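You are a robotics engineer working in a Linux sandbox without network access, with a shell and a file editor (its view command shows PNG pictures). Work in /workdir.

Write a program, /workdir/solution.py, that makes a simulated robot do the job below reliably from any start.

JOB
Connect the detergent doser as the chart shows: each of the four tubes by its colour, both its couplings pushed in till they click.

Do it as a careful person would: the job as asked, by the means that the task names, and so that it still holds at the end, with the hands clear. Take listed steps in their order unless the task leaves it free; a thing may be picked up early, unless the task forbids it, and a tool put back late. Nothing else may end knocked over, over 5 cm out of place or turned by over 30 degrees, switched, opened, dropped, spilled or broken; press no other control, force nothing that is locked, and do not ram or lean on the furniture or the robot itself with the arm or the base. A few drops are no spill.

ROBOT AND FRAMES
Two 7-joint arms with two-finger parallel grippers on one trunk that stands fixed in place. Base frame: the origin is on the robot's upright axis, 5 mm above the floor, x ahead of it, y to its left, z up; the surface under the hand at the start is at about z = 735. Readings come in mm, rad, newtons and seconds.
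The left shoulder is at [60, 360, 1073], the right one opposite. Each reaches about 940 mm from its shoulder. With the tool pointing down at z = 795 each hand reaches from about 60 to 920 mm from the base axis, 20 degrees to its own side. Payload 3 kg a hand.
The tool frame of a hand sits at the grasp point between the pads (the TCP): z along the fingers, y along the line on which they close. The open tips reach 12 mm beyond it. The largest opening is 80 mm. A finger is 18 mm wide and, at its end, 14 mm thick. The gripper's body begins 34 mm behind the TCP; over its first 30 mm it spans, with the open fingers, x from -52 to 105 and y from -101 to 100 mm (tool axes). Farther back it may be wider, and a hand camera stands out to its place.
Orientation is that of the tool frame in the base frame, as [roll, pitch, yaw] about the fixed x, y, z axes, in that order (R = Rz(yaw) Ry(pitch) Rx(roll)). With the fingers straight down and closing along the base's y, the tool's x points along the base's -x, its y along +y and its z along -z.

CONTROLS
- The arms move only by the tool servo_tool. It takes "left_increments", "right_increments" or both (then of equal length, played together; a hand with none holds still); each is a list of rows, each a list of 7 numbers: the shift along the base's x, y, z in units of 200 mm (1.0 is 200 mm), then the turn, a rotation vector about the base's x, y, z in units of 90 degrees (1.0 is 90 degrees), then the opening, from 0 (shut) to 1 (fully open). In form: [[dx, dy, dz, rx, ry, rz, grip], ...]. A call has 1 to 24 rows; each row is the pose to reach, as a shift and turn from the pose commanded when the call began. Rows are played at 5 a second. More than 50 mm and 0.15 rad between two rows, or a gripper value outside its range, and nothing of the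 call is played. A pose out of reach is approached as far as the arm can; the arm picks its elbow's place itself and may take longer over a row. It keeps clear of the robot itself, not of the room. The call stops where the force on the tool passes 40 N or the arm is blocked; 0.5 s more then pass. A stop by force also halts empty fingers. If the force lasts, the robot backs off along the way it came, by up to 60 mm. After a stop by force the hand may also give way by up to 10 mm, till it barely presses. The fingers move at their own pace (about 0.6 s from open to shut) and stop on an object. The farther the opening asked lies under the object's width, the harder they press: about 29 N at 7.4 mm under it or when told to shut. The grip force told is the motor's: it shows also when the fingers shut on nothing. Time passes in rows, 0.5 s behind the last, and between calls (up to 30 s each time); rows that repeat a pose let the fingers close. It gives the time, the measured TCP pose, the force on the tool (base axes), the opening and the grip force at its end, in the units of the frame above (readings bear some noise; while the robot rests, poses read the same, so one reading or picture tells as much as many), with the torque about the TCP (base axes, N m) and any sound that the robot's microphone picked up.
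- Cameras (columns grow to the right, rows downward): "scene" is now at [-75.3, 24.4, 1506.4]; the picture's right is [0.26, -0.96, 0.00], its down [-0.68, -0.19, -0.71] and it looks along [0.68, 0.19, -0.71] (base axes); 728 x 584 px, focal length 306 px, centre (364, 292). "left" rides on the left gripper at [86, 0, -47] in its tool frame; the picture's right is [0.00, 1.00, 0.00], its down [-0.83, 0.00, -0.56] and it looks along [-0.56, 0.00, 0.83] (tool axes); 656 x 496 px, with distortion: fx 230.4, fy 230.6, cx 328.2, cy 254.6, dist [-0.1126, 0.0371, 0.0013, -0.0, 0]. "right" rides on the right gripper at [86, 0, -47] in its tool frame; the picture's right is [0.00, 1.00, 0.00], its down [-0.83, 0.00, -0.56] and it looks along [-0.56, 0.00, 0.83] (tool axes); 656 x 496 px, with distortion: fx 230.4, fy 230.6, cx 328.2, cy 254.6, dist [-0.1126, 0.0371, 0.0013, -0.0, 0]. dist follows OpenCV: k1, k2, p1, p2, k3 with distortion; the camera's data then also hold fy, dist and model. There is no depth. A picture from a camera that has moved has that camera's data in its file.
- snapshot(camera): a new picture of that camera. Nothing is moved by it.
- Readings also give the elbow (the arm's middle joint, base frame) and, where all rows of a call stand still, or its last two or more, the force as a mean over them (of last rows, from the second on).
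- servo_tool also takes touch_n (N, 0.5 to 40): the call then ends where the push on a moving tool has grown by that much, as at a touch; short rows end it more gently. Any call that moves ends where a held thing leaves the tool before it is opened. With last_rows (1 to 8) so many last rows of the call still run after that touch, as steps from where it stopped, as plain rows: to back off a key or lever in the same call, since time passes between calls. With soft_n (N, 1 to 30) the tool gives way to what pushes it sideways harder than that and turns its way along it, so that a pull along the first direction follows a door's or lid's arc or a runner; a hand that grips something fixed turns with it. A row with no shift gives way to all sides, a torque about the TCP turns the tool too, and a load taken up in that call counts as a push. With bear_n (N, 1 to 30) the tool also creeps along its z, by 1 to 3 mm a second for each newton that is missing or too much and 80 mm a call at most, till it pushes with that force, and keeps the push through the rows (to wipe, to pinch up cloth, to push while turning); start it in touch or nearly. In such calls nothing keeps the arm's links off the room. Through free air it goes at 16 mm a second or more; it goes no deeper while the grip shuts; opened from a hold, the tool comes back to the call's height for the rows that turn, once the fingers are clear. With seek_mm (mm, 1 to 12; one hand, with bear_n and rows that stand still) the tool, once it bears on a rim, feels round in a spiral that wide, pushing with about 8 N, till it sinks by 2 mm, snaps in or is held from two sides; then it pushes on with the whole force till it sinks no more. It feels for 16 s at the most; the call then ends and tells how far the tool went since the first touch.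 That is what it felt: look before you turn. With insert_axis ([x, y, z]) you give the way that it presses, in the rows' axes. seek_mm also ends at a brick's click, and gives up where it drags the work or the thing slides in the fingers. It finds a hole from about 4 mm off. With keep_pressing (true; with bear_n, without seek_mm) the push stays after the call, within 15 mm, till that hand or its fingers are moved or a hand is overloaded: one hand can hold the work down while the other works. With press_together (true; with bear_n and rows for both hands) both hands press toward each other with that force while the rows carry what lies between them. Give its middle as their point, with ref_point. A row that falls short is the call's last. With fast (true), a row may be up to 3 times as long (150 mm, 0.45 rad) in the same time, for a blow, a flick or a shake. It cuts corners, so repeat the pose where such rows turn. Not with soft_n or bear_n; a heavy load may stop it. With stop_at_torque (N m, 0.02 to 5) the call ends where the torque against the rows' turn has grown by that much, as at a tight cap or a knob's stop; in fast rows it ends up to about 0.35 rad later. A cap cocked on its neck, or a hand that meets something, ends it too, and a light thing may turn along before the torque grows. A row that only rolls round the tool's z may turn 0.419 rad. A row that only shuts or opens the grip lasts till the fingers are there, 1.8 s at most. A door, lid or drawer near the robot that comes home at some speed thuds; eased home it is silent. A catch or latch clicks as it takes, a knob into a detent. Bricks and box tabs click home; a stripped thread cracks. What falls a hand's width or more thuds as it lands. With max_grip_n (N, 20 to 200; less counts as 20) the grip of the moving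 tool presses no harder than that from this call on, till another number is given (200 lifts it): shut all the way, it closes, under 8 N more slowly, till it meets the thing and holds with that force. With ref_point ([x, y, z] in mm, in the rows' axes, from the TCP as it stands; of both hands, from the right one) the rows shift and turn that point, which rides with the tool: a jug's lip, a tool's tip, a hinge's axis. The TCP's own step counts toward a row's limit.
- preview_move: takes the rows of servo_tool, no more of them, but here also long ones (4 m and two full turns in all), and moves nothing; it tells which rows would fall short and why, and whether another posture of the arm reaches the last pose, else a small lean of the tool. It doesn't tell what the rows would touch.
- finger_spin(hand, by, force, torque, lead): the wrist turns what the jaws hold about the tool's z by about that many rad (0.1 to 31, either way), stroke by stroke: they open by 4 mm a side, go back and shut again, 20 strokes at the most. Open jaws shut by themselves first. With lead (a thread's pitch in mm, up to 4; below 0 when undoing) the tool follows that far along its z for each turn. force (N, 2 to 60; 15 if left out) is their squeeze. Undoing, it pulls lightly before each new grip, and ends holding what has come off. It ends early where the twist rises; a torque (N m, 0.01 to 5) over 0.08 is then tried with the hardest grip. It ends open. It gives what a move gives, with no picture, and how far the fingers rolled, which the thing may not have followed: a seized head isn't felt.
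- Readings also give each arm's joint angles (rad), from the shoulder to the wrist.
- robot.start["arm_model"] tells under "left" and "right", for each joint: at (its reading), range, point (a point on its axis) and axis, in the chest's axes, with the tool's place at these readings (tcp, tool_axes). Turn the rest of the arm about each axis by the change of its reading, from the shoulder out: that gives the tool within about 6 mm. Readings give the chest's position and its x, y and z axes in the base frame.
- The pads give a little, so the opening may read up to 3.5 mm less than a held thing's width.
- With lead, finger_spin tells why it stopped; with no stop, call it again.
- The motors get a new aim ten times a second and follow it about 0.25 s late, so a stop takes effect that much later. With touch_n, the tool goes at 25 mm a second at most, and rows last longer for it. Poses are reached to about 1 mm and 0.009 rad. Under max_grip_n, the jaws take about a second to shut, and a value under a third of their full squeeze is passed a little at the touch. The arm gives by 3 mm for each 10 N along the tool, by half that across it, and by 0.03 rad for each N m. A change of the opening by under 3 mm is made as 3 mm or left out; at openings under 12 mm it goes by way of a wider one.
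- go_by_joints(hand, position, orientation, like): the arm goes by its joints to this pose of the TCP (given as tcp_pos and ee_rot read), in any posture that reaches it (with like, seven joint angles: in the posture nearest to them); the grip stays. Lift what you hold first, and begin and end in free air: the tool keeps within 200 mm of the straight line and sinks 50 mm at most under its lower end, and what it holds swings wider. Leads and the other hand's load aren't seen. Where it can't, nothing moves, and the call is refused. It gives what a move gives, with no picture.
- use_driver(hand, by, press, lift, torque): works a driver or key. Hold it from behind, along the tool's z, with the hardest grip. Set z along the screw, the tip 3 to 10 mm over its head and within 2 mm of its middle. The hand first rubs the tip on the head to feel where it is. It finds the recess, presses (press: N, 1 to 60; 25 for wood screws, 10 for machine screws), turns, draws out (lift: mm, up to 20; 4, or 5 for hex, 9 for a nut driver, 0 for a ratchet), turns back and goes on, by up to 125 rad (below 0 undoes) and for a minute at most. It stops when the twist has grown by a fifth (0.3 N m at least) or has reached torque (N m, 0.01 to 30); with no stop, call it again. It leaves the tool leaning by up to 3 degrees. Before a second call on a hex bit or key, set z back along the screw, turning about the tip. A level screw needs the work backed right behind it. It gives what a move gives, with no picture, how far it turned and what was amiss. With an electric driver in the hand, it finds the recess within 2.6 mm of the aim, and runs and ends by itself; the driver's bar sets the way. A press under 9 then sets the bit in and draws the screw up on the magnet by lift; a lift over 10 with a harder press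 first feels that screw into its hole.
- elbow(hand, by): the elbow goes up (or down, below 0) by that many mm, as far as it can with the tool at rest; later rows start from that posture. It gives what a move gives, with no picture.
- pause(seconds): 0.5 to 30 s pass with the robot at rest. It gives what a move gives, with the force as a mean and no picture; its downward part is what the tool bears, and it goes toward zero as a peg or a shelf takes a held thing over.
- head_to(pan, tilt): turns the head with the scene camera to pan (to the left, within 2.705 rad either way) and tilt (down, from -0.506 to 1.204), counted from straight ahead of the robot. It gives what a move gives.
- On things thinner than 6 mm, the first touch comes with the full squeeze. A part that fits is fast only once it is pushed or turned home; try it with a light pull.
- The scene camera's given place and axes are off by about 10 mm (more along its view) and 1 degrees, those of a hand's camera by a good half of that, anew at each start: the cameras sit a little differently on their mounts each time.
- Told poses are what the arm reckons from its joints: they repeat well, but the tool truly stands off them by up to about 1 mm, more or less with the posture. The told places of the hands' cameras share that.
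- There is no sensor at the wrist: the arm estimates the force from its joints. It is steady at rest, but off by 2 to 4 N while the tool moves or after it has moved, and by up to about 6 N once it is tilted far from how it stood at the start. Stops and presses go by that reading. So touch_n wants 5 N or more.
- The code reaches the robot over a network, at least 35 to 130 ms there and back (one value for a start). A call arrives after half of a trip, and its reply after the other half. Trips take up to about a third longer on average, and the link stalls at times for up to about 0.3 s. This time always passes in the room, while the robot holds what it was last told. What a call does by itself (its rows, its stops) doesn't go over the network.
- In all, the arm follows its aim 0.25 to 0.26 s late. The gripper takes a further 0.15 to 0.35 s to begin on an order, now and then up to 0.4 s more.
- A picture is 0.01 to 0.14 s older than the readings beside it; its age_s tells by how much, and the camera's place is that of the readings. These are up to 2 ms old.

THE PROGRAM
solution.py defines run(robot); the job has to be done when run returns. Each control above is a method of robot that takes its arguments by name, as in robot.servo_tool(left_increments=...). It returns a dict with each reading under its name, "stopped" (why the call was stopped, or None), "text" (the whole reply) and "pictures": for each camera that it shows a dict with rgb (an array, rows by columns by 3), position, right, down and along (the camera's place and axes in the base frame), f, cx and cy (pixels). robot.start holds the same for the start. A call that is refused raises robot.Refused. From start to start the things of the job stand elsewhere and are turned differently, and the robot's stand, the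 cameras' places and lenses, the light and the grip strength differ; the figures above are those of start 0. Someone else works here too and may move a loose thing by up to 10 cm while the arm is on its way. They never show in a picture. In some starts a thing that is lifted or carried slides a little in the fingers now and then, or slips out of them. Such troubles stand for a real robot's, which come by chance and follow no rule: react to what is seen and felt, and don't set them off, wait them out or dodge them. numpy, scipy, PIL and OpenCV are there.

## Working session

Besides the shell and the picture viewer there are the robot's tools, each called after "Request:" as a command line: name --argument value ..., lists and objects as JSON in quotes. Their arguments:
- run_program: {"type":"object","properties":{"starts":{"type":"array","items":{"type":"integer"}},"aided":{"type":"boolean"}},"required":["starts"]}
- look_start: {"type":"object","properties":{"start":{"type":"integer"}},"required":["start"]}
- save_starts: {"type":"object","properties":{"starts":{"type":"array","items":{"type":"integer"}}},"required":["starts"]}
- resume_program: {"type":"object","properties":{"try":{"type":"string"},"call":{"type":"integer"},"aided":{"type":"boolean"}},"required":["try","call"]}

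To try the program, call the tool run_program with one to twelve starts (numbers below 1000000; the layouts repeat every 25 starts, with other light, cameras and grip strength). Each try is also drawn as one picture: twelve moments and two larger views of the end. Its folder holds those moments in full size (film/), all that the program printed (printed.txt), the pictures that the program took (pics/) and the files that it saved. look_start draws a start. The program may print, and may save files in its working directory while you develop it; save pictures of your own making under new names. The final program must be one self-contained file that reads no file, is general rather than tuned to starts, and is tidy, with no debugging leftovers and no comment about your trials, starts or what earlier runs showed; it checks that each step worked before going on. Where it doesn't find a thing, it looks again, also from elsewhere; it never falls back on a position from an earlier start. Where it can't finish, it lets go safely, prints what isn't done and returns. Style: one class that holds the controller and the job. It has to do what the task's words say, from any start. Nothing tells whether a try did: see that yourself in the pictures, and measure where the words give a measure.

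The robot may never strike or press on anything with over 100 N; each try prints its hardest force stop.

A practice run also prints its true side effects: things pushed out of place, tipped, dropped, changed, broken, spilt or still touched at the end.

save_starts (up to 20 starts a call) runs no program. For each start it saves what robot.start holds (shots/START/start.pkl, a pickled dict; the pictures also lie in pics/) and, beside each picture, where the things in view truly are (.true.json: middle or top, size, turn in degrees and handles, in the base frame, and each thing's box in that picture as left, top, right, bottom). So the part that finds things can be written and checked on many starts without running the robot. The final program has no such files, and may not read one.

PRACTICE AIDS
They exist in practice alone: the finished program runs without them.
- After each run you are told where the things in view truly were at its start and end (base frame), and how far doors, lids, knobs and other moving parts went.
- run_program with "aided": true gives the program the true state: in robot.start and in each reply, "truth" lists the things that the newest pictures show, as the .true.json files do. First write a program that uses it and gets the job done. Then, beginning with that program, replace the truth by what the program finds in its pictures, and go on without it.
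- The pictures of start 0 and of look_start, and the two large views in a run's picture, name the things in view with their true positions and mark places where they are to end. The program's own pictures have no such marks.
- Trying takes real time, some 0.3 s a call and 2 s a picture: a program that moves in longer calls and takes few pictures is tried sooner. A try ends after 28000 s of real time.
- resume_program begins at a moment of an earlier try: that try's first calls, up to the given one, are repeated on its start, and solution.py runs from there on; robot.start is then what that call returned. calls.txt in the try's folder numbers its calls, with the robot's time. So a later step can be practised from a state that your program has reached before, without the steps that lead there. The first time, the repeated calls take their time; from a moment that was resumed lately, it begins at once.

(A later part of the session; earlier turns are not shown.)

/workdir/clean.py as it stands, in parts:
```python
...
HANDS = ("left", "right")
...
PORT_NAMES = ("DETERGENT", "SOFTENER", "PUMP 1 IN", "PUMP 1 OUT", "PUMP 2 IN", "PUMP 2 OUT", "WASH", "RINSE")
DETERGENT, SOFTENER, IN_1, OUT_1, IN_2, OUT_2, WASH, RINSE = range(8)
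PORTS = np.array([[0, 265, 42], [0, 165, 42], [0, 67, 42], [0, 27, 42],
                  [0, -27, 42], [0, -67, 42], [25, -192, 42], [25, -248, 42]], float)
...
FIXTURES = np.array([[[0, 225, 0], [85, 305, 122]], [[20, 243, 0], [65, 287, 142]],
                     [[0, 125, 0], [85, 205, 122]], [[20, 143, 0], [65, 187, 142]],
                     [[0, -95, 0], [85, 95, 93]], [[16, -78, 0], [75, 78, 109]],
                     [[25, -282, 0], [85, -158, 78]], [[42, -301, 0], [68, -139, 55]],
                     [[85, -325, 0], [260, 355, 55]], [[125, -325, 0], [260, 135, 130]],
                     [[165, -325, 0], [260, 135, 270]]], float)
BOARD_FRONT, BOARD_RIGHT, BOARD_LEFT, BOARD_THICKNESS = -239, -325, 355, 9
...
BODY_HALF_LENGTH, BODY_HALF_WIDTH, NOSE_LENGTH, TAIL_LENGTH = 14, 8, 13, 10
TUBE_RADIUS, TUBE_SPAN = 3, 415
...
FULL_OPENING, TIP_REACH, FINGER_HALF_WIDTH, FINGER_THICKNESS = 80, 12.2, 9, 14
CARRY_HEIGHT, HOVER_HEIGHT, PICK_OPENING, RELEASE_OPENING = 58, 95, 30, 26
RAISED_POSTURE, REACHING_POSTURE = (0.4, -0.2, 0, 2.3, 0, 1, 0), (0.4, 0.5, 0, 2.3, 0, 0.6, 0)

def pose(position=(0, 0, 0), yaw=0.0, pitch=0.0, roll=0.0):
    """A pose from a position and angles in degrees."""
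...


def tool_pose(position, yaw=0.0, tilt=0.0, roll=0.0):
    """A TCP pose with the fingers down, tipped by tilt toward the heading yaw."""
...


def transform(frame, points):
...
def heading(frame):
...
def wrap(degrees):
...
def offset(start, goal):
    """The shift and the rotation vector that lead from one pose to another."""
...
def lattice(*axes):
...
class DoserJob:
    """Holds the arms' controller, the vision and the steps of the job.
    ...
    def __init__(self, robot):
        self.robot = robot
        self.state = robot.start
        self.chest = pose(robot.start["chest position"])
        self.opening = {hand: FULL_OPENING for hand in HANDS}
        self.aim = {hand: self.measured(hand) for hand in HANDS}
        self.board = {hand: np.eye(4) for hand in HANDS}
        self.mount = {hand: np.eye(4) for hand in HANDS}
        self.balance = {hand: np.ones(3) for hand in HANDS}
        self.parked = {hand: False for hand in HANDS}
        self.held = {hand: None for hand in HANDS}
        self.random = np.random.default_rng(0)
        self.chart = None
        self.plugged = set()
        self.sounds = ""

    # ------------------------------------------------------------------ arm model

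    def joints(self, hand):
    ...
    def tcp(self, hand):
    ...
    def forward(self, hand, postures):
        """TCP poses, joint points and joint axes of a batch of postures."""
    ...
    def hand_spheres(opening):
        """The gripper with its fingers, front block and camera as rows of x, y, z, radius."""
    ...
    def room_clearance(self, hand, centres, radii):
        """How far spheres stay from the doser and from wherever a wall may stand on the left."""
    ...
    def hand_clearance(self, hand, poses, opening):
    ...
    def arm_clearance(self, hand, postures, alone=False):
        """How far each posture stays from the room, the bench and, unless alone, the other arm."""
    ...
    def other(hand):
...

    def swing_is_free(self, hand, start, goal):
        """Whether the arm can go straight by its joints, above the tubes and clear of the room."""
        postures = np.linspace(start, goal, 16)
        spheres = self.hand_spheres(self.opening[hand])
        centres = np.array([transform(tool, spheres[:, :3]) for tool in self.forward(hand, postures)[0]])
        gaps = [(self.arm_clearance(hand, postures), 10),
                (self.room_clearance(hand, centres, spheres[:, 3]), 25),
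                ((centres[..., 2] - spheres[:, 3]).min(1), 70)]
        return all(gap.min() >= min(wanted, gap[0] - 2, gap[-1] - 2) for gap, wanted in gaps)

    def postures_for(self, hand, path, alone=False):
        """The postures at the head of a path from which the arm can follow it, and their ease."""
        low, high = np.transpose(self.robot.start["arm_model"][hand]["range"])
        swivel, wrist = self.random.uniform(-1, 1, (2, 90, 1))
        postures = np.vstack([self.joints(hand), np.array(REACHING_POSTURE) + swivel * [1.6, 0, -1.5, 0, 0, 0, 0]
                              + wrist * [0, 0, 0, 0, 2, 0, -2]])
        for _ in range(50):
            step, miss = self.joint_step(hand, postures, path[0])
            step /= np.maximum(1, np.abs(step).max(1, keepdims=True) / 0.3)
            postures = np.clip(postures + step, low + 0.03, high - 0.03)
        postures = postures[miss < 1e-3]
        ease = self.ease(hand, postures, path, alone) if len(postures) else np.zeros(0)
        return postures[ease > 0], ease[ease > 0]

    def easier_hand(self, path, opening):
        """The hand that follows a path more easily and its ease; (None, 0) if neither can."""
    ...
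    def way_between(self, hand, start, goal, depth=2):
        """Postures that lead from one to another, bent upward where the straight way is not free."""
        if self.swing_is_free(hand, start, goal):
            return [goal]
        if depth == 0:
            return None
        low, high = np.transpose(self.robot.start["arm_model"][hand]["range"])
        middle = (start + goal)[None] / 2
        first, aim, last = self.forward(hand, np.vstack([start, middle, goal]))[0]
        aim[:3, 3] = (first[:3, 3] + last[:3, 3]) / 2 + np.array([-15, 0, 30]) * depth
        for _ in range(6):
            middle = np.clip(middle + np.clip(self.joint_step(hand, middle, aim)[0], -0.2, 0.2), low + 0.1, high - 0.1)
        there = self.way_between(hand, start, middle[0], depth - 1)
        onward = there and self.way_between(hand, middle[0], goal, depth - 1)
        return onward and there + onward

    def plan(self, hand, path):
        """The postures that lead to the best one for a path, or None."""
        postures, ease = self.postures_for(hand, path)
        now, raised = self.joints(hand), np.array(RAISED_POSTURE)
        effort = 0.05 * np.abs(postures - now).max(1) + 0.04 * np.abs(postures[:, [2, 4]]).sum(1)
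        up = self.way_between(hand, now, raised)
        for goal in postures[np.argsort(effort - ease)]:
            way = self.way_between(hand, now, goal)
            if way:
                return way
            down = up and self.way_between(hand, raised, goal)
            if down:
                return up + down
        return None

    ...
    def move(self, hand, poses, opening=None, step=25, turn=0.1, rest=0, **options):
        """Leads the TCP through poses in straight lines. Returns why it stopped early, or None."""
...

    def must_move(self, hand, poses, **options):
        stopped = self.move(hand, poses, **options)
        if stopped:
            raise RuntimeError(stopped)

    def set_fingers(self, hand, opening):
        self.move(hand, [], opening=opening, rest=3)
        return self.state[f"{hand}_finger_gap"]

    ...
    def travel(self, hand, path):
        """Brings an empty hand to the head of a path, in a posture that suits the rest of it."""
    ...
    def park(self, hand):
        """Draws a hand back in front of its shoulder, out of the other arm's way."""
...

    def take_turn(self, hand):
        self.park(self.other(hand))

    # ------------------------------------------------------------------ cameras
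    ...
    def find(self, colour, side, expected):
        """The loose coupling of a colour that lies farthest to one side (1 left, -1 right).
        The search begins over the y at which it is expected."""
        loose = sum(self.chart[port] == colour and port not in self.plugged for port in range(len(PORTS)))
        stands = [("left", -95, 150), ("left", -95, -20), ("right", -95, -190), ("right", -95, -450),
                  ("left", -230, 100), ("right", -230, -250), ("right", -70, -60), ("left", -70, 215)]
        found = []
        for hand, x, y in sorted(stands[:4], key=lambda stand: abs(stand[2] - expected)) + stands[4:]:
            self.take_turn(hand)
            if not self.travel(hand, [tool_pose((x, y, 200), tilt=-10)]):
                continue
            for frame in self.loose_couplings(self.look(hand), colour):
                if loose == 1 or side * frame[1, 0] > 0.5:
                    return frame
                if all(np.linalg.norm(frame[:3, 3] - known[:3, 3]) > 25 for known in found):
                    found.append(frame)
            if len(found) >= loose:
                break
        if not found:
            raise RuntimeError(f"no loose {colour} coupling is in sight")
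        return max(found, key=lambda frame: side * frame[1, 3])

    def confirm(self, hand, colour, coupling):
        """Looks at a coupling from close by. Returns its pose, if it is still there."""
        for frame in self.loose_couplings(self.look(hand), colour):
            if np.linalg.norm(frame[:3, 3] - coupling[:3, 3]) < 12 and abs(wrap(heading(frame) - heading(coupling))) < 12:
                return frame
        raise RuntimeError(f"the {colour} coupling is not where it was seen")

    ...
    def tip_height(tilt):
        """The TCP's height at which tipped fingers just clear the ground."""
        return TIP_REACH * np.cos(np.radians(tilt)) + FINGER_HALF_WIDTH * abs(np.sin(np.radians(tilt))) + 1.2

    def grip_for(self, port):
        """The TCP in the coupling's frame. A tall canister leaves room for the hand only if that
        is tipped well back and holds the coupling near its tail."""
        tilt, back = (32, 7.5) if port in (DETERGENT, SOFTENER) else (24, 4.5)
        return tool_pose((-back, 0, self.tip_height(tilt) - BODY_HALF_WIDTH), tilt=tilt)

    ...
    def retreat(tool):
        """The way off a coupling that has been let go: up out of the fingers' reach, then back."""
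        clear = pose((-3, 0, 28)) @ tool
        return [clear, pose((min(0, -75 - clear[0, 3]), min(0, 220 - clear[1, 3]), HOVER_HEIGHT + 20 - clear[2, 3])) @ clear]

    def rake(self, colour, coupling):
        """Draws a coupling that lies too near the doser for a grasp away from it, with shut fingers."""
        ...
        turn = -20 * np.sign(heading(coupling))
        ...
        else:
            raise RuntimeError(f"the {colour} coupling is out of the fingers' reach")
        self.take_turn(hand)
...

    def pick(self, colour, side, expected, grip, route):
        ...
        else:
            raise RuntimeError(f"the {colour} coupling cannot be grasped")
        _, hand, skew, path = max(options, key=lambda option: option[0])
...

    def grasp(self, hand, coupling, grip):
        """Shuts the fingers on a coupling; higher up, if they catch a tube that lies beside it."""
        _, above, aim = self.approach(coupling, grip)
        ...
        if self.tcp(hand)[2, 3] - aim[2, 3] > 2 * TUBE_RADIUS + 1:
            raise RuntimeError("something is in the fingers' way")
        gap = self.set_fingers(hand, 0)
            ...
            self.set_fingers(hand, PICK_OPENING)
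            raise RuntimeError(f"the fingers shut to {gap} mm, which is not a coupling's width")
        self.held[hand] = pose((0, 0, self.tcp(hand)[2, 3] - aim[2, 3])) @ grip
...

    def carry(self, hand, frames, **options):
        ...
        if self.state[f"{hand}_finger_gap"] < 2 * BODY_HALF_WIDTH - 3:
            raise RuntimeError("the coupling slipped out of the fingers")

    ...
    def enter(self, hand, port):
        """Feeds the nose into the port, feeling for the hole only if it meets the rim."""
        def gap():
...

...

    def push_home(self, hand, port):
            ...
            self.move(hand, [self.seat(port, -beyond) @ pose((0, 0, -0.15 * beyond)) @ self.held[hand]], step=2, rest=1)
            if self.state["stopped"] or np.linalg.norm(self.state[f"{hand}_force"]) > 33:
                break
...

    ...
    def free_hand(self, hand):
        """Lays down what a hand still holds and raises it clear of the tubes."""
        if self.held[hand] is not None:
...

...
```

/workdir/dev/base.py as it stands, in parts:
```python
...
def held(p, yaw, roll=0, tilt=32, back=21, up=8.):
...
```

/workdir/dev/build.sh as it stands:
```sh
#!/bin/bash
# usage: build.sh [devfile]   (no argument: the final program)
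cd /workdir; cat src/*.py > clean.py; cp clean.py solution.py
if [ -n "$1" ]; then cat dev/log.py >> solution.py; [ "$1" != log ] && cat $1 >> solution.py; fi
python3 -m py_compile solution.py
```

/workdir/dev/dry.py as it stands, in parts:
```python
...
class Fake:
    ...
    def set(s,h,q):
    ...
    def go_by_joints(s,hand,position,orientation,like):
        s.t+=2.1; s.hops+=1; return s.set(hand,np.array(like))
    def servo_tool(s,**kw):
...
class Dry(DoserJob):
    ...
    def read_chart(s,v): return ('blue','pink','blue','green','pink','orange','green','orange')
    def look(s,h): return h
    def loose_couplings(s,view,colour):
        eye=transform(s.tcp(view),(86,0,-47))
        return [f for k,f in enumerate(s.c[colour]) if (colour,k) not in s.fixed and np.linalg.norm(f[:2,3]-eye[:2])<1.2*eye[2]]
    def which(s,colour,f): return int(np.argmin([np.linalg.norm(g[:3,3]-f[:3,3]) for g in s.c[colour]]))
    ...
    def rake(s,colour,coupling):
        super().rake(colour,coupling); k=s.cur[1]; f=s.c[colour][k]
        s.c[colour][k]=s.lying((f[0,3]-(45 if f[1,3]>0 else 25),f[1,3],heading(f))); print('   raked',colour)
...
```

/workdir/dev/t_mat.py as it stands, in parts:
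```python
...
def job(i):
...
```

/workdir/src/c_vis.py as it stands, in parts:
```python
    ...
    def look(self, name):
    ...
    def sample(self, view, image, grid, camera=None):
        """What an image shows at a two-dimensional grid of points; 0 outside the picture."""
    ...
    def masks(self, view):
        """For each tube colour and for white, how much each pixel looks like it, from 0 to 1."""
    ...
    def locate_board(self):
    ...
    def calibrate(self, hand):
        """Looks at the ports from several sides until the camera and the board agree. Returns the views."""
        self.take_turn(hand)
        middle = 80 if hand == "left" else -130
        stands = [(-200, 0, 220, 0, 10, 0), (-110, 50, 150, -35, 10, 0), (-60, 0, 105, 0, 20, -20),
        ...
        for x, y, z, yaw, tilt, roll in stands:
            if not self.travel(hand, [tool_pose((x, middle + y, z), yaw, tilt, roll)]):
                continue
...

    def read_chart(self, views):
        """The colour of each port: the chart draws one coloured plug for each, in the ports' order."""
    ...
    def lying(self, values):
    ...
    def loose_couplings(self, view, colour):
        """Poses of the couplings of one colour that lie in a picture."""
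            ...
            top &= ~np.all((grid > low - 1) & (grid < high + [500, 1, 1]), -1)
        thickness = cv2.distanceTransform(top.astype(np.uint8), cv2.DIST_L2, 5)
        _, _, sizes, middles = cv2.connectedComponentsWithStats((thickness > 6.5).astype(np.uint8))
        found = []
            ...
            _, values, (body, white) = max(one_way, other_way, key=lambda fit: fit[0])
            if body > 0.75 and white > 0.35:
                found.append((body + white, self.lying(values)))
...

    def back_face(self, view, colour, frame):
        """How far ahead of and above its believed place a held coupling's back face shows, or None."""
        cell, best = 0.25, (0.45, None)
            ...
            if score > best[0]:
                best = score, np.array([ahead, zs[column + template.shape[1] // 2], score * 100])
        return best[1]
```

View /workdir/pics/a.png

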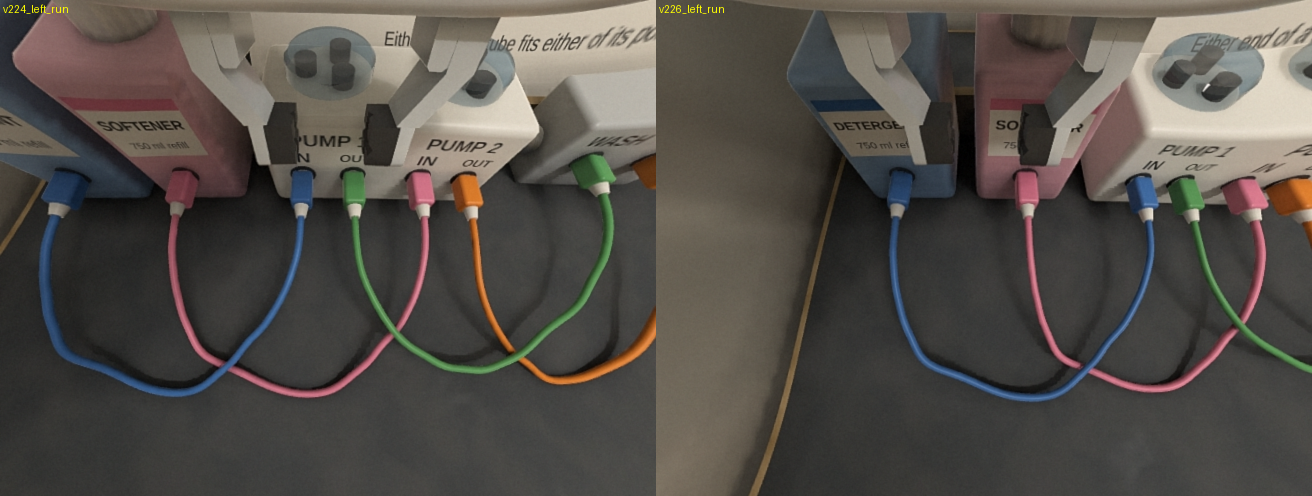

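```bash
cd /workdir && python3 - <<'E'
s=open('src/b_kin.py').read()
a=s.index("    def swing_is_free"); b=s.index("    def postures_for")
s=s[:a]+'''    def leeway(self, hand, postures):
        """The room to spare in a swing: round the arm, round the hand and above the tubes."""
        spheres = self.hand_spheres(self.opening[hand])
        centres = np.array([transform(tool, spheres[:, :3]) for tool in self.forward(hand, postures)[0]])
        return np.array([self.arm_clearance(hand, postures) - 10,
                         self.room_clearance(hand, centres, spheres[:, 3]) - 25,
                         (centres[..., 2] - spheres[:, 3]).min(1) - 70])

'''+s[b:]
s=s.replace('''        if self.swing_is_free(hand, start, goal):
            return [goal]
''','''        leeway = self.leeway(hand, np.linspace(start, goal, 16))
        needed = np.minimum(leeway[:, [0, -1]].min(1, keepdims=True), 1)
        if np.all(leeway >= needed - 1):
            return [goal]
''')
s=s.replace('''        there = self.way_between(hand, start, middle[0], depth - 1)
''','''        if np.any(self.leeway(hand, middle) < needed):
            return None
        there = self.way_between(hand, start, middle[0], depth - 1)
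''')
s=s.replace("now, raised = self.joints(hand), np.array(RAISED_POSTURE)","now, raised = self.joints(hand), np.array(RAISED_POSTURE)")
a=s.index("    def must_move"); b=s.index("    def set_fingers")
s=s[:a]+'''    def creep(self, hand, poses, touch=15, **options):
        """Moves slowly enough to stop at a touch."""
        return self.move(hand, poses, touch_n=touch, **{"step": 10, **options})

    def must_creep(self, hand, poses, **options):
        stopped = self.creep(hand, poses, **options)
        if stopped:
            raise RuntimeError(stopped)

'''+s[b:]
open('src/b_kin.py','w').write(s)

s=open('src/a_head.py').read()
s=s.replace("RAISED_POSTURE, REACHING_POSTURE = (0.4, -0.2, 0, 2.3, 0, 1, 0),","RAISED_POSTURE, REACHING_POSTURE = (0.3, -0.1, 0, 2.3, 0, 0.9, 0),")
s=s.replace('''        self.sounds = ""
''','''        self.sounds = ""
        self.fumbles = 0
''')
open('src/a_head.py','w').write(s)

s=open('src/c_vis.py').read()
s=s.replace(", score * 100])","])")
s=s.replace('''        thickness = cv2.distanceTransform(top.astype(np.uint8), cv2.DIST_L2, 5)
''','''        for port in self.plugged:
            body = self.seat(port)[:3, 3]
            top &= np.linalg.norm(grid - eye - (body - eye) * (eye[2] - BODY_HALF_WIDTH) / (eye[2] - body[2]), axis=-1) > 22
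        top = cv2.morphologyEx(top.astype(np.uint8), cv2.MORPH_CLOSE, np.ones((7, 7), np.uint8))
        thickness = cv2.distanceTransform(top, cv2.DIST_L2, 5)
''').replace("if body > 0.75 and white > 0.35:","if body > 0.65 and white > 0.35:")
s+='''    def shows_coupling(self, view, port):
        """Whether a coupling of the port's colour sticks out of it, with its white tail behind."""
        def share(name, xs, z):
            grid = transform(self.seat(port), lattice(xs, [-2, 0, 2], [z]))
            return self.sample(view, self.masks(view)[name], grid).mean(1)

        return (share(self.chart[port], np.arange(-12, 4), BODY_HALF_WIDTH).mean() > 0.5
                and share("white", np.arange(-32, -17), 4).max() > 0.4)

'''
open('src/c_vis.py','w').write(s)
E
cat > src/d_job.py <<'E'
    def survey(self, y, x=-95):
        """A picture from above a place in front of the doser, or None if no hand gets there."""
        stand = [tool_pose((x, min(y, 190), 200), tilt=-10)]
        hand = self.easier_hand(stand, FULL_OPENING)[0]
        return self.look(hand) if hand and self.take_turn(hand, stand) else None

    def find(self, colour, side, near):
        """The loose coupling of a colour that lies farthest to one side (1 left, -1 right)."""
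        loose = sum(self.chart[port] == colour and port not in self.plugged for port in range(len(PORTS)))
        row = sorted((170, -20, -220, -450), key=lambda y: abs(y - near))
        found = []
        for x, y in itertools.product((-95, -230, -30), row):
            view = self.survey(y, x)
            for frame in self.loose_couplings(view, colour) if view else []:
                if loose == 1 or side * frame[1, 0] > 0.5:
                    return frame
                if all(np.linalg.norm(frame[:3, 3] - known[:3, 3]) > 25 for known in found):
                    found.append(frame)
            if len(found) >= loose:
                break
        if not found:
            raise RuntimeError(f"no loose {colour} coupling is in sight")
        return max(found, key=lambda frame: side * frame[1, 3])

    def confirm(self, hand, colour, coupling):
        """Looks at a coupling from close by. Returns its pose, if it is still there."""
        for frame in self.loose_couplings(self.look(hand), colour):
            shift, spin = offset(coupling, frame)
            if np.linalg.norm(shift) < 12 and np.linalg.norm(spin) < 0.25:
                return frame
        raise RuntimeError(f"the {colour} coupling is not where it was seen")

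    # ------------------------------------------------------------------ handling couplings

    @staticmethod
    def tip_height(tilt):
        """The TCP's height at which tipped fingers just clear the ground."""
        return TIP_REACH * np.cos(np.radians(tilt)) + FINGER_HALF_WIDTH * abs(np.sin(np.radians(tilt))) + 1.2

    def grip_for(self, port):
        """The TCP in the coupling's frame. A tall canister leaves room for the hand only if that
        is tipped well back and holds the coupling near its tail."""
        tilt, back = (32, 7.5) if port in (DETERGENT, SOFTENER) else (24, 4.5)
        return tool_pose((-back, 0, self.tip_height(tilt) - BODY_HALF_WIDTH), tilt=tilt)

    @staticmethod
    def approach(coupling, grip):
        grasp = coupling @ grip
        hover = tool_pose((*grasp[:2, 3], HOVER_HEIGHT), heading(grasp) + 180, 5)
        return [hover, pose((0, 0, 30)) @ grasp, grasp]

    @staticmethod
    def retreat(tool):
        """The way off a coupling that has been let go: up out of the fingers' reach, then back."""
        clear = pose((-3, 0, 28)) @ tool
        x, y, z = clear[:3, 3]
        return [clear, pose((min(0, -75 - x), min(0, 220 - y), HOVER_HEIGHT + 20 - z)) @ clear]

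    @staticmethod
    def lifted(coupling, height=CARRY_HEIGHT):
        return pose((*transform(coupling, (-10, 0, 0))[:2], height), heading(coupling))

    def in_hand(self, hand):
        return self.tcp(hand) @ np.linalg.inv(self.held[hand])

    def rake(self, colour, coupling):
        """Draws a coupling that cannot be grasped where it lies away from the doser, with shut fingers."""
        across = np.clip(wrap(2 * heading(coupling) + 180) / 2, -30, 30)
        turn = -20 * np.sign(heading(coupling))
        for behind, yaw, tilt in itertools.product((3, 34), (across, 0), (10, 20, 30)):
            x, y, _ = transform(coupling, (-behind, 0, 0))
            down = pose((x, y, 0), yaw) @ tool_pose((23, 0, self.tip_height(tilt) + 1), tilt=tilt)
            front = FIXTURES[(FIXTURES[:, 0, 1] < y + 60) & (FIXTURES[:, 1, 1] > y - 60), 0, 0].min(initial=85)
            stroke = np.clip(coupling[0, 3] - front + 112, 20, 110)
            end = pose((x - stroke, y, 0), yaw + turn) @ tool_pose((18, 0, self.tip_height(tilt) + 1), tilt=tilt)
            above = pose((0, 0, 50)) @ down
            path = [pose((-25, 0, 35)) @ above, above, down, end, pose((6, 0, 0)) @ end, pose((6, 0, 85)) @ end]
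            hand = self.easier_hand(path, 0)[0]
            if hand and self.take_turn(hand, path):
                self.set_fingers(hand, 0)
                self.must_creep(hand, path[1:])
                return
        raise RuntimeError(f"the {colour} coupling is out of the fingers' reach")

    def pick(self, port, grip, route):
        """Grasps the coupling for a port with the hand that can carry it along route(coupling).
        Returns the hand and that route."""
        colour = self.chart[port]

        def whole_path(coupling):
            path = self.approach(coupling, grip) + [frame @ grip for frame in route(coupling)]
            return path + self.retreat(path[-1])

        for _ in range(3):
            coupling = self.find(colour, 1 if port == self.chart.index(colour) else -1, PORTS[port, 1])
            options = []
            for skew in (0, -8, 8, -16, 16):
                path = whole_path(coupling @ pose(yaw=skew))
                hand, ease = self.easier_hand(path, RELEASE_OPENING)
                if hand and self.hand_clearance(hand, path[:3], PICK_OPENING) > 2.5:
                    options.append((ease - abs(skew) / 60, hand, skew))
                    if ease > 0.7:
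                        break
            print(colour, coupling[:3, 3].round(), round(heading(coupling)), [(round(float(o[0]), 2), *o[1:3]) for o in options])  # DEV
            if options and self.fumbles < 2:
                break
            self.fumbles = 0
            self.rake(colour, coupling)
        else:
            raise RuntimeError(f"the {colour} coupling cannot be grasped")
        _, hand, skew = max(options)
        self.fumbles += 1
        if not self.take_turn(hand, whole_path(coupling @ pose(yaw=skew))):
            raise RuntimeError(f"there is no free way to the {colour} coupling")
        coupling = self.confirm(hand, colour, coupling) @ pose(yaw=skew)
        self.grasp(hand, coupling, grip)
        self.fumbles = 0
        return hand, route(coupling)

    def grasp(self, hand, coupling, grip):
        """Shuts the fingers on a coupling; higher up, if they catch a tube that lies beside it."""
        _, above, aim = self.approach(coupling, grip)
        self.must_creep(hand, [above], opening=PICK_OPENING)
        self.creep(hand, [aim], touch=9, step=5)
        if self.tcp(hand)[2, 3] - aim[2, 3] > 2 * TUBE_RADIUS + 1:
            raise RuntimeError("something is in the fingers' way")
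        gap = self.set_fingers(hand, 0)
        if gap > 2 * BODY_HALF_WIDTH + 1:
            self.set_fingers(hand, PICK_OPENING)
            self.move(hand, [pose((0, 0, 2 * TUBE_RADIUS - 1)) @ aim])
            gap = self.set_fingers(hand, 0)
        if not -2.5 < gap - 2 * BODY_HALF_WIDTH <= 1:
            self.set_fingers(hand, PICK_OPENING)
            raise RuntimeError(f"the fingers shut to {gap} mm, which is not a coupling's width")
        self.held[hand] = pose((0, 0, self.tcp(hand)[2, 3] - aim[2, 3])) @ grip

    def carry(self, hand, frames):
        self.must_creep(hand, [frame @ self.held[hand] for frame in frames], rest=1)
        if self.state[f"{hand}_finger_gap"] < 2 * BODY_HALF_WIDTH - 3:
            raise RuntimeError("the coupling slipped out of the fingers")

    def let_go(self, hand):
        self.set_fingers(hand, RELEASE_OPENING)
        self.held[hand] = None
        clear, away = self.retreat(self.tcp(hand))
        self.creep(hand, [clear])
        self.move(hand, [away], step=10)

    def lay_down(self, hand, x, y, yaw):
        self.creep(hand, [self.lying((x, y, yaw)) @ self.held[hand]], touch=9, step=5)
        self.let_go(hand)

    def free_hand(self, hand):
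        """Lays down what a hand still holds and raises it clear of the tubes."""
        if self.held[hand] is not None and self.state[f"{hand}_finger_gap"] > 2:
            frame = self.in_hand(hand)
            x, y = min(frame[0, 3], -65), min(frame[1, 3], 230)
            self.creep(hand, [pose((x - frame[0, 3], 0, 0)) @ self.tcp(hand)])
            self.lay_down(hand, x, y, heading(frame))
        elif self.held[hand] is not None or self.tcp(hand)[2, 3] < HOVER_HEIGHT - 10:
            self.let_go(hand)

    # ------------------------------------------------------------------ plugging in

    @staticmethod
    def seat(port, gap=0.0):
        """A coupling's pose gap mm short of home. Beside the wall or the pump it is rolled, to lean the hand away."""
        return pose(PORTS[port] - [BODY_HALF_LENGTH + gap, 0, 0], roll={DETERGENT: 22, WASH: 12}.get(port, 0))

    @staticmethod
    def nod(pitch, pivot):
        """Turns a coupling nose down about a point on its axis."""
        return pose((pivot, 0, 0), pitch=pitch) @ pose((-pivot, 0, 0))

    def gap(self, hand, port):
        return self.seat(port)[0, 3] - self.in_hand(hand)[0, 3]

    def allow_for_tail(self, hand, rise):
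        """A tail that shows too high means that its tube held the coupling nose down on the mat."""
        pitch = np.degrees(np.arcsin(max(rise - 0.5, 0) / (2 * BODY_HALF_LENGTH)))
        lay = pose((-pitch / 3, 0, min(rise, 0))) @ self.nod(pitch, BODY_HALF_LENGTH)
        self.held[hand] = np.linalg.inv(lay) @ self.held[hand]

    def enter(self, hand, port):
        """Feeds the nose into the port, feeling for the hole only if it meets the rim."""
        self.creep(hand, [self.seat(port, gap) @ self.held[hand] for gap in (NOSE_LENGTH + 4, 6)], touch=14, step=2.5)
        if self.gap(hand, port) > NOSE_LENGTH - 3:
            self.carry(hand, [self.seat(port, self.gap(hand, port) + 3)])
            self.move(hand, [], rest=2, bear_n=12, seek_mm=6, insert_axis=self.board[hand][:3, 0].tolist())
            shift = transform(np.linalg.inv(self.seat(port)), self.in_hand(hand)[:3, 3])
            print("seek", shift, self.state["stopped"])  # DEV
            self.held[hand] = pose(shift * [0, 1, 1]) @ self.held[hand]
        if self.gap(hand, port) > NOSE_LENGTH - 3:
            raise RuntimeError(f"the coupling's nose did not find {PORT_NAMES[port]}")

    def push_home(self, hand, port):
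        """Pushes until the coupling clicks: straight at first, then rocking it in case it is cocked."""
        beyond = 2
        for force, pitch in ((0, 0), (22, 0), (28, 0), (28, -3), (28, -6), (28, -10), (28, 0), (28, 3), (32, 0)):
            if "snap" in self.sounds:
                break
            if force:
                beyond += np.clip((force - np.linalg.norm(self.state[f"{hand}_force"])) / 3.5, -2, 2.5)
            frame = self.seat(port, -min(beyond, 14)) @ pose((0, 0, -0.1 * beyond))
            frame = frame @ self.nod(pitch, BODY_HALF_LENGTH + NOSE_LENGTH / 2)
            if self.move(hand, [frame @ self.held[hand]], step=2, turn=0.03, rest=1):
                break
        self.move(hand, [self.tcp(hand)])
        print(PORT_NAMES[port], hand, self.sounds.strip(), force, pitch, self.in_hand(hand)[:3, 3] - self.seat(port)[:3, 3])  # DEV
        return "snap" in self.sounds

    def route_to(self, port, coupling):
        """The poses that lead a coupling from the mat to its port. One whose tube is not yet tied at
        the far end and runs past the port is first drawn out, so that the tube stays clear of the ports."""
        up = self.lifted(coupling)
        x, y, _ = PORTS[port]
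        pull = 80 if port == IN_2 and SOFTENER not in self.plugged and coupling[1, 0] < -0.7 else 0
        drawn = [pose((0, -pull, 0)) @ up] if pull else []
        turned = pose((min(x - 80, (up[0, 3] - 80) / 2), min(220, (up[1, 3] - pull + y) / 2), CARRY_HEIGHT))
        return [up, *drawn, turned, pose((0, 0, 12)) @ self.seat(port, 55), self.seat(port, NOSE_LENGTH + 12),
                self.seat(port)]

    def bring(self, port):
        """Brings the port's coupling into its mouth. Returns the hand that holds it."""
        colour = self.chart[port]
        hand, route = self.pick(port, self.grip_for(port), lambda coupling: self.route_to(port, coupling))
        grasped = self.back_face(self.look(hand), colour, self.in_hand(hand))
        self.carry(hand, route[:-1])
        arrived = self.back_face(self.look(hand), colour, self.in_hand(hand))
        print("   back face", grasped, arrived)  # DEV
        if arrived is None or np.any(np.abs(arrived - (0 if grasped is None else grasped)) > (8, 7 if grasped is None else 2)):
            raise RuntimeError(f"the {colour} coupling has shifted in the fingers")
        self.allow_for_tail(hand, arrived[1])
        self.sounds = ""
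        self.enter(hand, port)
        return hand

    def retake(self, port):
        """Grasps a coupling that sits in its port without having clicked. Returns the hand."""
        coupling, grip = self.seat(port, 5), self.grip_for(port)
        path = self.retreat(coupling @ grip)[::-1] + [self.seat(port) @ grip]
        hand = self.easier_hand(path, RELEASE_OPENING)[0]
        if not (hand and self.take_turn(hand, path)):
            raise RuntimeError(f"there is no free way to {PORT_NAMES[port]}")
        self.sounds = ""
        self.grasp(hand, coupling, grip)
        return hand

    # ------------------------------------------------------------------ the job

    def connect(self, port):
        """A coupling that is in but has not clicked is left there: pulling it would drag its unit along."""
        view = self.survey(PORTS[port, 1]) if port in self.entered else None
        hand = self.retake(port) if view and self.shows_coupling(view, port) else self.bring(port)
        self.entered.add(port)
        if self.push_home(hand, port):
            self.plugged.add(port)
        self.let_go(hand)
        if port not in self.plugged:
            raise RuntimeError(f"{PORT_NAMES[port]} did not click")

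    def draw_aside(self, port):
        """Slides a port's tube along its length to the right, so that the others are not laid over it."""
        x, y = BOARD_FRONT + 70, PORTS[OUT_2, 1] - TUBE_SPAN - 40
        hand, route = self.pick(port, self.grip_for(port), lambda coupling: [
            self.lifted(coupling, 35), pose((x, y, 35), -90), self.lying((x, y + 12, -90))])
        self.carry(hand, route[:-1])
        self.lay_down(hand, x, y + 12, -90)

    def inspect(self):
        """Looks at every port and strikes off those that hold no coupling of their colour."""
        for ports in ((WASH, RINSE), (IN_1, OUT_1, IN_2, OUT_2), (DETERGENT, SOFTENER)):
            doubtful = self.plugged.intersection(ports)
            for x in (-95, -50):
                view = doubtful and self.survey(PORTS[list(ports), 1].mean(), x)
                doubtful = {port for port in doubtful if not (view and self.shows_coupling(view, port))}
            self.plugged -= doubtful

    def get_bearings(self):
        self.locate_board()
        views = self.calibrate("right")
        self.board["left"] = self.board["right"]
        views += self.calibrate("left")
        self.chart = self.read_chart(views)
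        if self.chart is None:
            raise RuntimeError("the chart cannot be read")

    def attempt(self, step, *arguments, tries=3):
        """Runs a step until it works, freeing the hands before each new try."""
        for _ in range(tries):
            try:
                for hand in HANDS:
                    self.free_hand(hand)
                step(*arguments)
                return True
            except (RuntimeError, self.robot.Refused) as trouble:
                print(f"Setback: {trouble}")
        return False

    def run(self):
        if self.attempt(self.get_bearings):
            self.attempt(self.connect, DETERGENT, tries=8)
            self.attempt(self.draw_aside, RINSE)
            for _ in range(3):
                for port in PLUGGING_ORDER:
                    if port not in self.plugged:
                        self.attempt(self.connect, port, tries=6)
                self.attempt(self.inspect)
                if len(self.plugged) == len(PORTS):
                    break
        for hand in HANDS:
            self.attempt(self.park, hand)
        missing = [name for port, name in enumerate(PORT_NAMES) if port not in self.plugged]
        print(f"Not connected: {', '.join(missing)}." if missing else "All eight couplings clicked in as the chart shows.")


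def run(robot):
    DoserJob(robot).run()
E
python3 - <<'E'
s=open('/workdir/src/b_kin.py').read()
s=s.replace('''    def take_turn(self, hand):
        self.park(self.other(hand))
''','''    def take_turn(self, hand, path):
        """Parks the other hand and brings this one to the head of a path, if there is a way."""
        self.park(self.other(hand))
        return self.travel(hand, path)
''')
open('/workdir/src/b_kin.py','w').write(s)
s=open('/workdir/src/c_vis.py').read()
s=s.replace("        self.take_turn(hand)\n","").replace("if not self.travel(hand, [tool_pose((x, middle","if not self.take_turn(hand, [tool_pose((x, middle")
open('/workdir/src/c_vis.py','w').write(s)
s=open('/workdir/src/a_head.py').read()
s=s.replace("        self.plugged = set()\n","        self.entered = set()\n        self.plugged = set()\n")
s=s.replace("PORTS = np.array(","PLUGGING_ORDER = (DETERGENT, IN_2, SOFTENER, IN_1, OUT_2, RINSE, OUT_1, WASH)\nPORTS = np.array(")
open('/workdir/src/a_head.py','w').write(s)
s=open('/workdir/dev/dry.py').read()
s=s.replace("    def look(s,h): return h\n","    def look(s,h): return h\n    def back_face(s,*a): return np.zeros(2)\n    def shows_coupling(s,*a): return True\n")
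s=s.replace("super().rake(colour,coupling); k=s.cur[1];","super().rake(colour,coupling); k=s.which(colour,coupling);")
s=s.replace("        s.t+=2.1; s.hops+=1;","        c=s.job.arm_clearance(hand,np.linspace(s.job.joints(hand),like,10)).min()\n        if c<3: print('   CLEAR swing',hand,round(c))\n        s.t+=2.1; s.hops+=1;")
open('/workdir/dev/dry.py','w').write(s)
E
sed -i 's|cat src/\*.py > clean.py; cp clean.py solution.py|cat src/*.py > clean.py; cp clean.py solution.py; [ -z "$1" ] \&\& grep -v "# DEV$" clean.py > solution.py|' dev/build.sh
cat > dev/dryall.sh <<'E'
cd /workdir; export OMP_NUM_THREADS=1; (python3 dev/dry.py 0 1 2 3 4 5 > /tmp/d1.txt 2>&1 & python3 dev/dry.py 6 7 8 9 10 11 > /tmp/d2.txt 2>&1; wait); cat /tmp/d1.txt /tmp/d2.txt | grep -E "==|FAIL|sim|LIMIT|CLEAR|Setback|Not conn|Error" | paste -sd' ' | sed 's/==/\n/g' | cut -c1-400
E
dev/build.sh log && bash dev/dryall.sh
```

```text
 0    sim 311 calls 148 hops 46 cpu 8 
 1    sim 318 calls 151 hops 49 cpu 8 
 2    sim 309 calls 147 hops 45 cpu 9 
 3    sim 328 calls 156 hops 54 cpu 9 
 4    sim 303 calls 144 hops 42 cpu 9 
 5    sim 309 calls 147 hops 45 cpu 9 
 6    sim 313 calls 149 hops 47 cpu 8 
 7    CLEAR swing left 1    sim 328 calls 156 hops 54 cpu 9 
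 8    sim 307 calls 146 hops 44 cpu 9 
 9    sim 305 calls 145 hops 43 cpu 9 
 10    sim 335 calls 159 hops 57 cpu 9 
 11    sim 316 calls 150 hops 48 cpu 9
```

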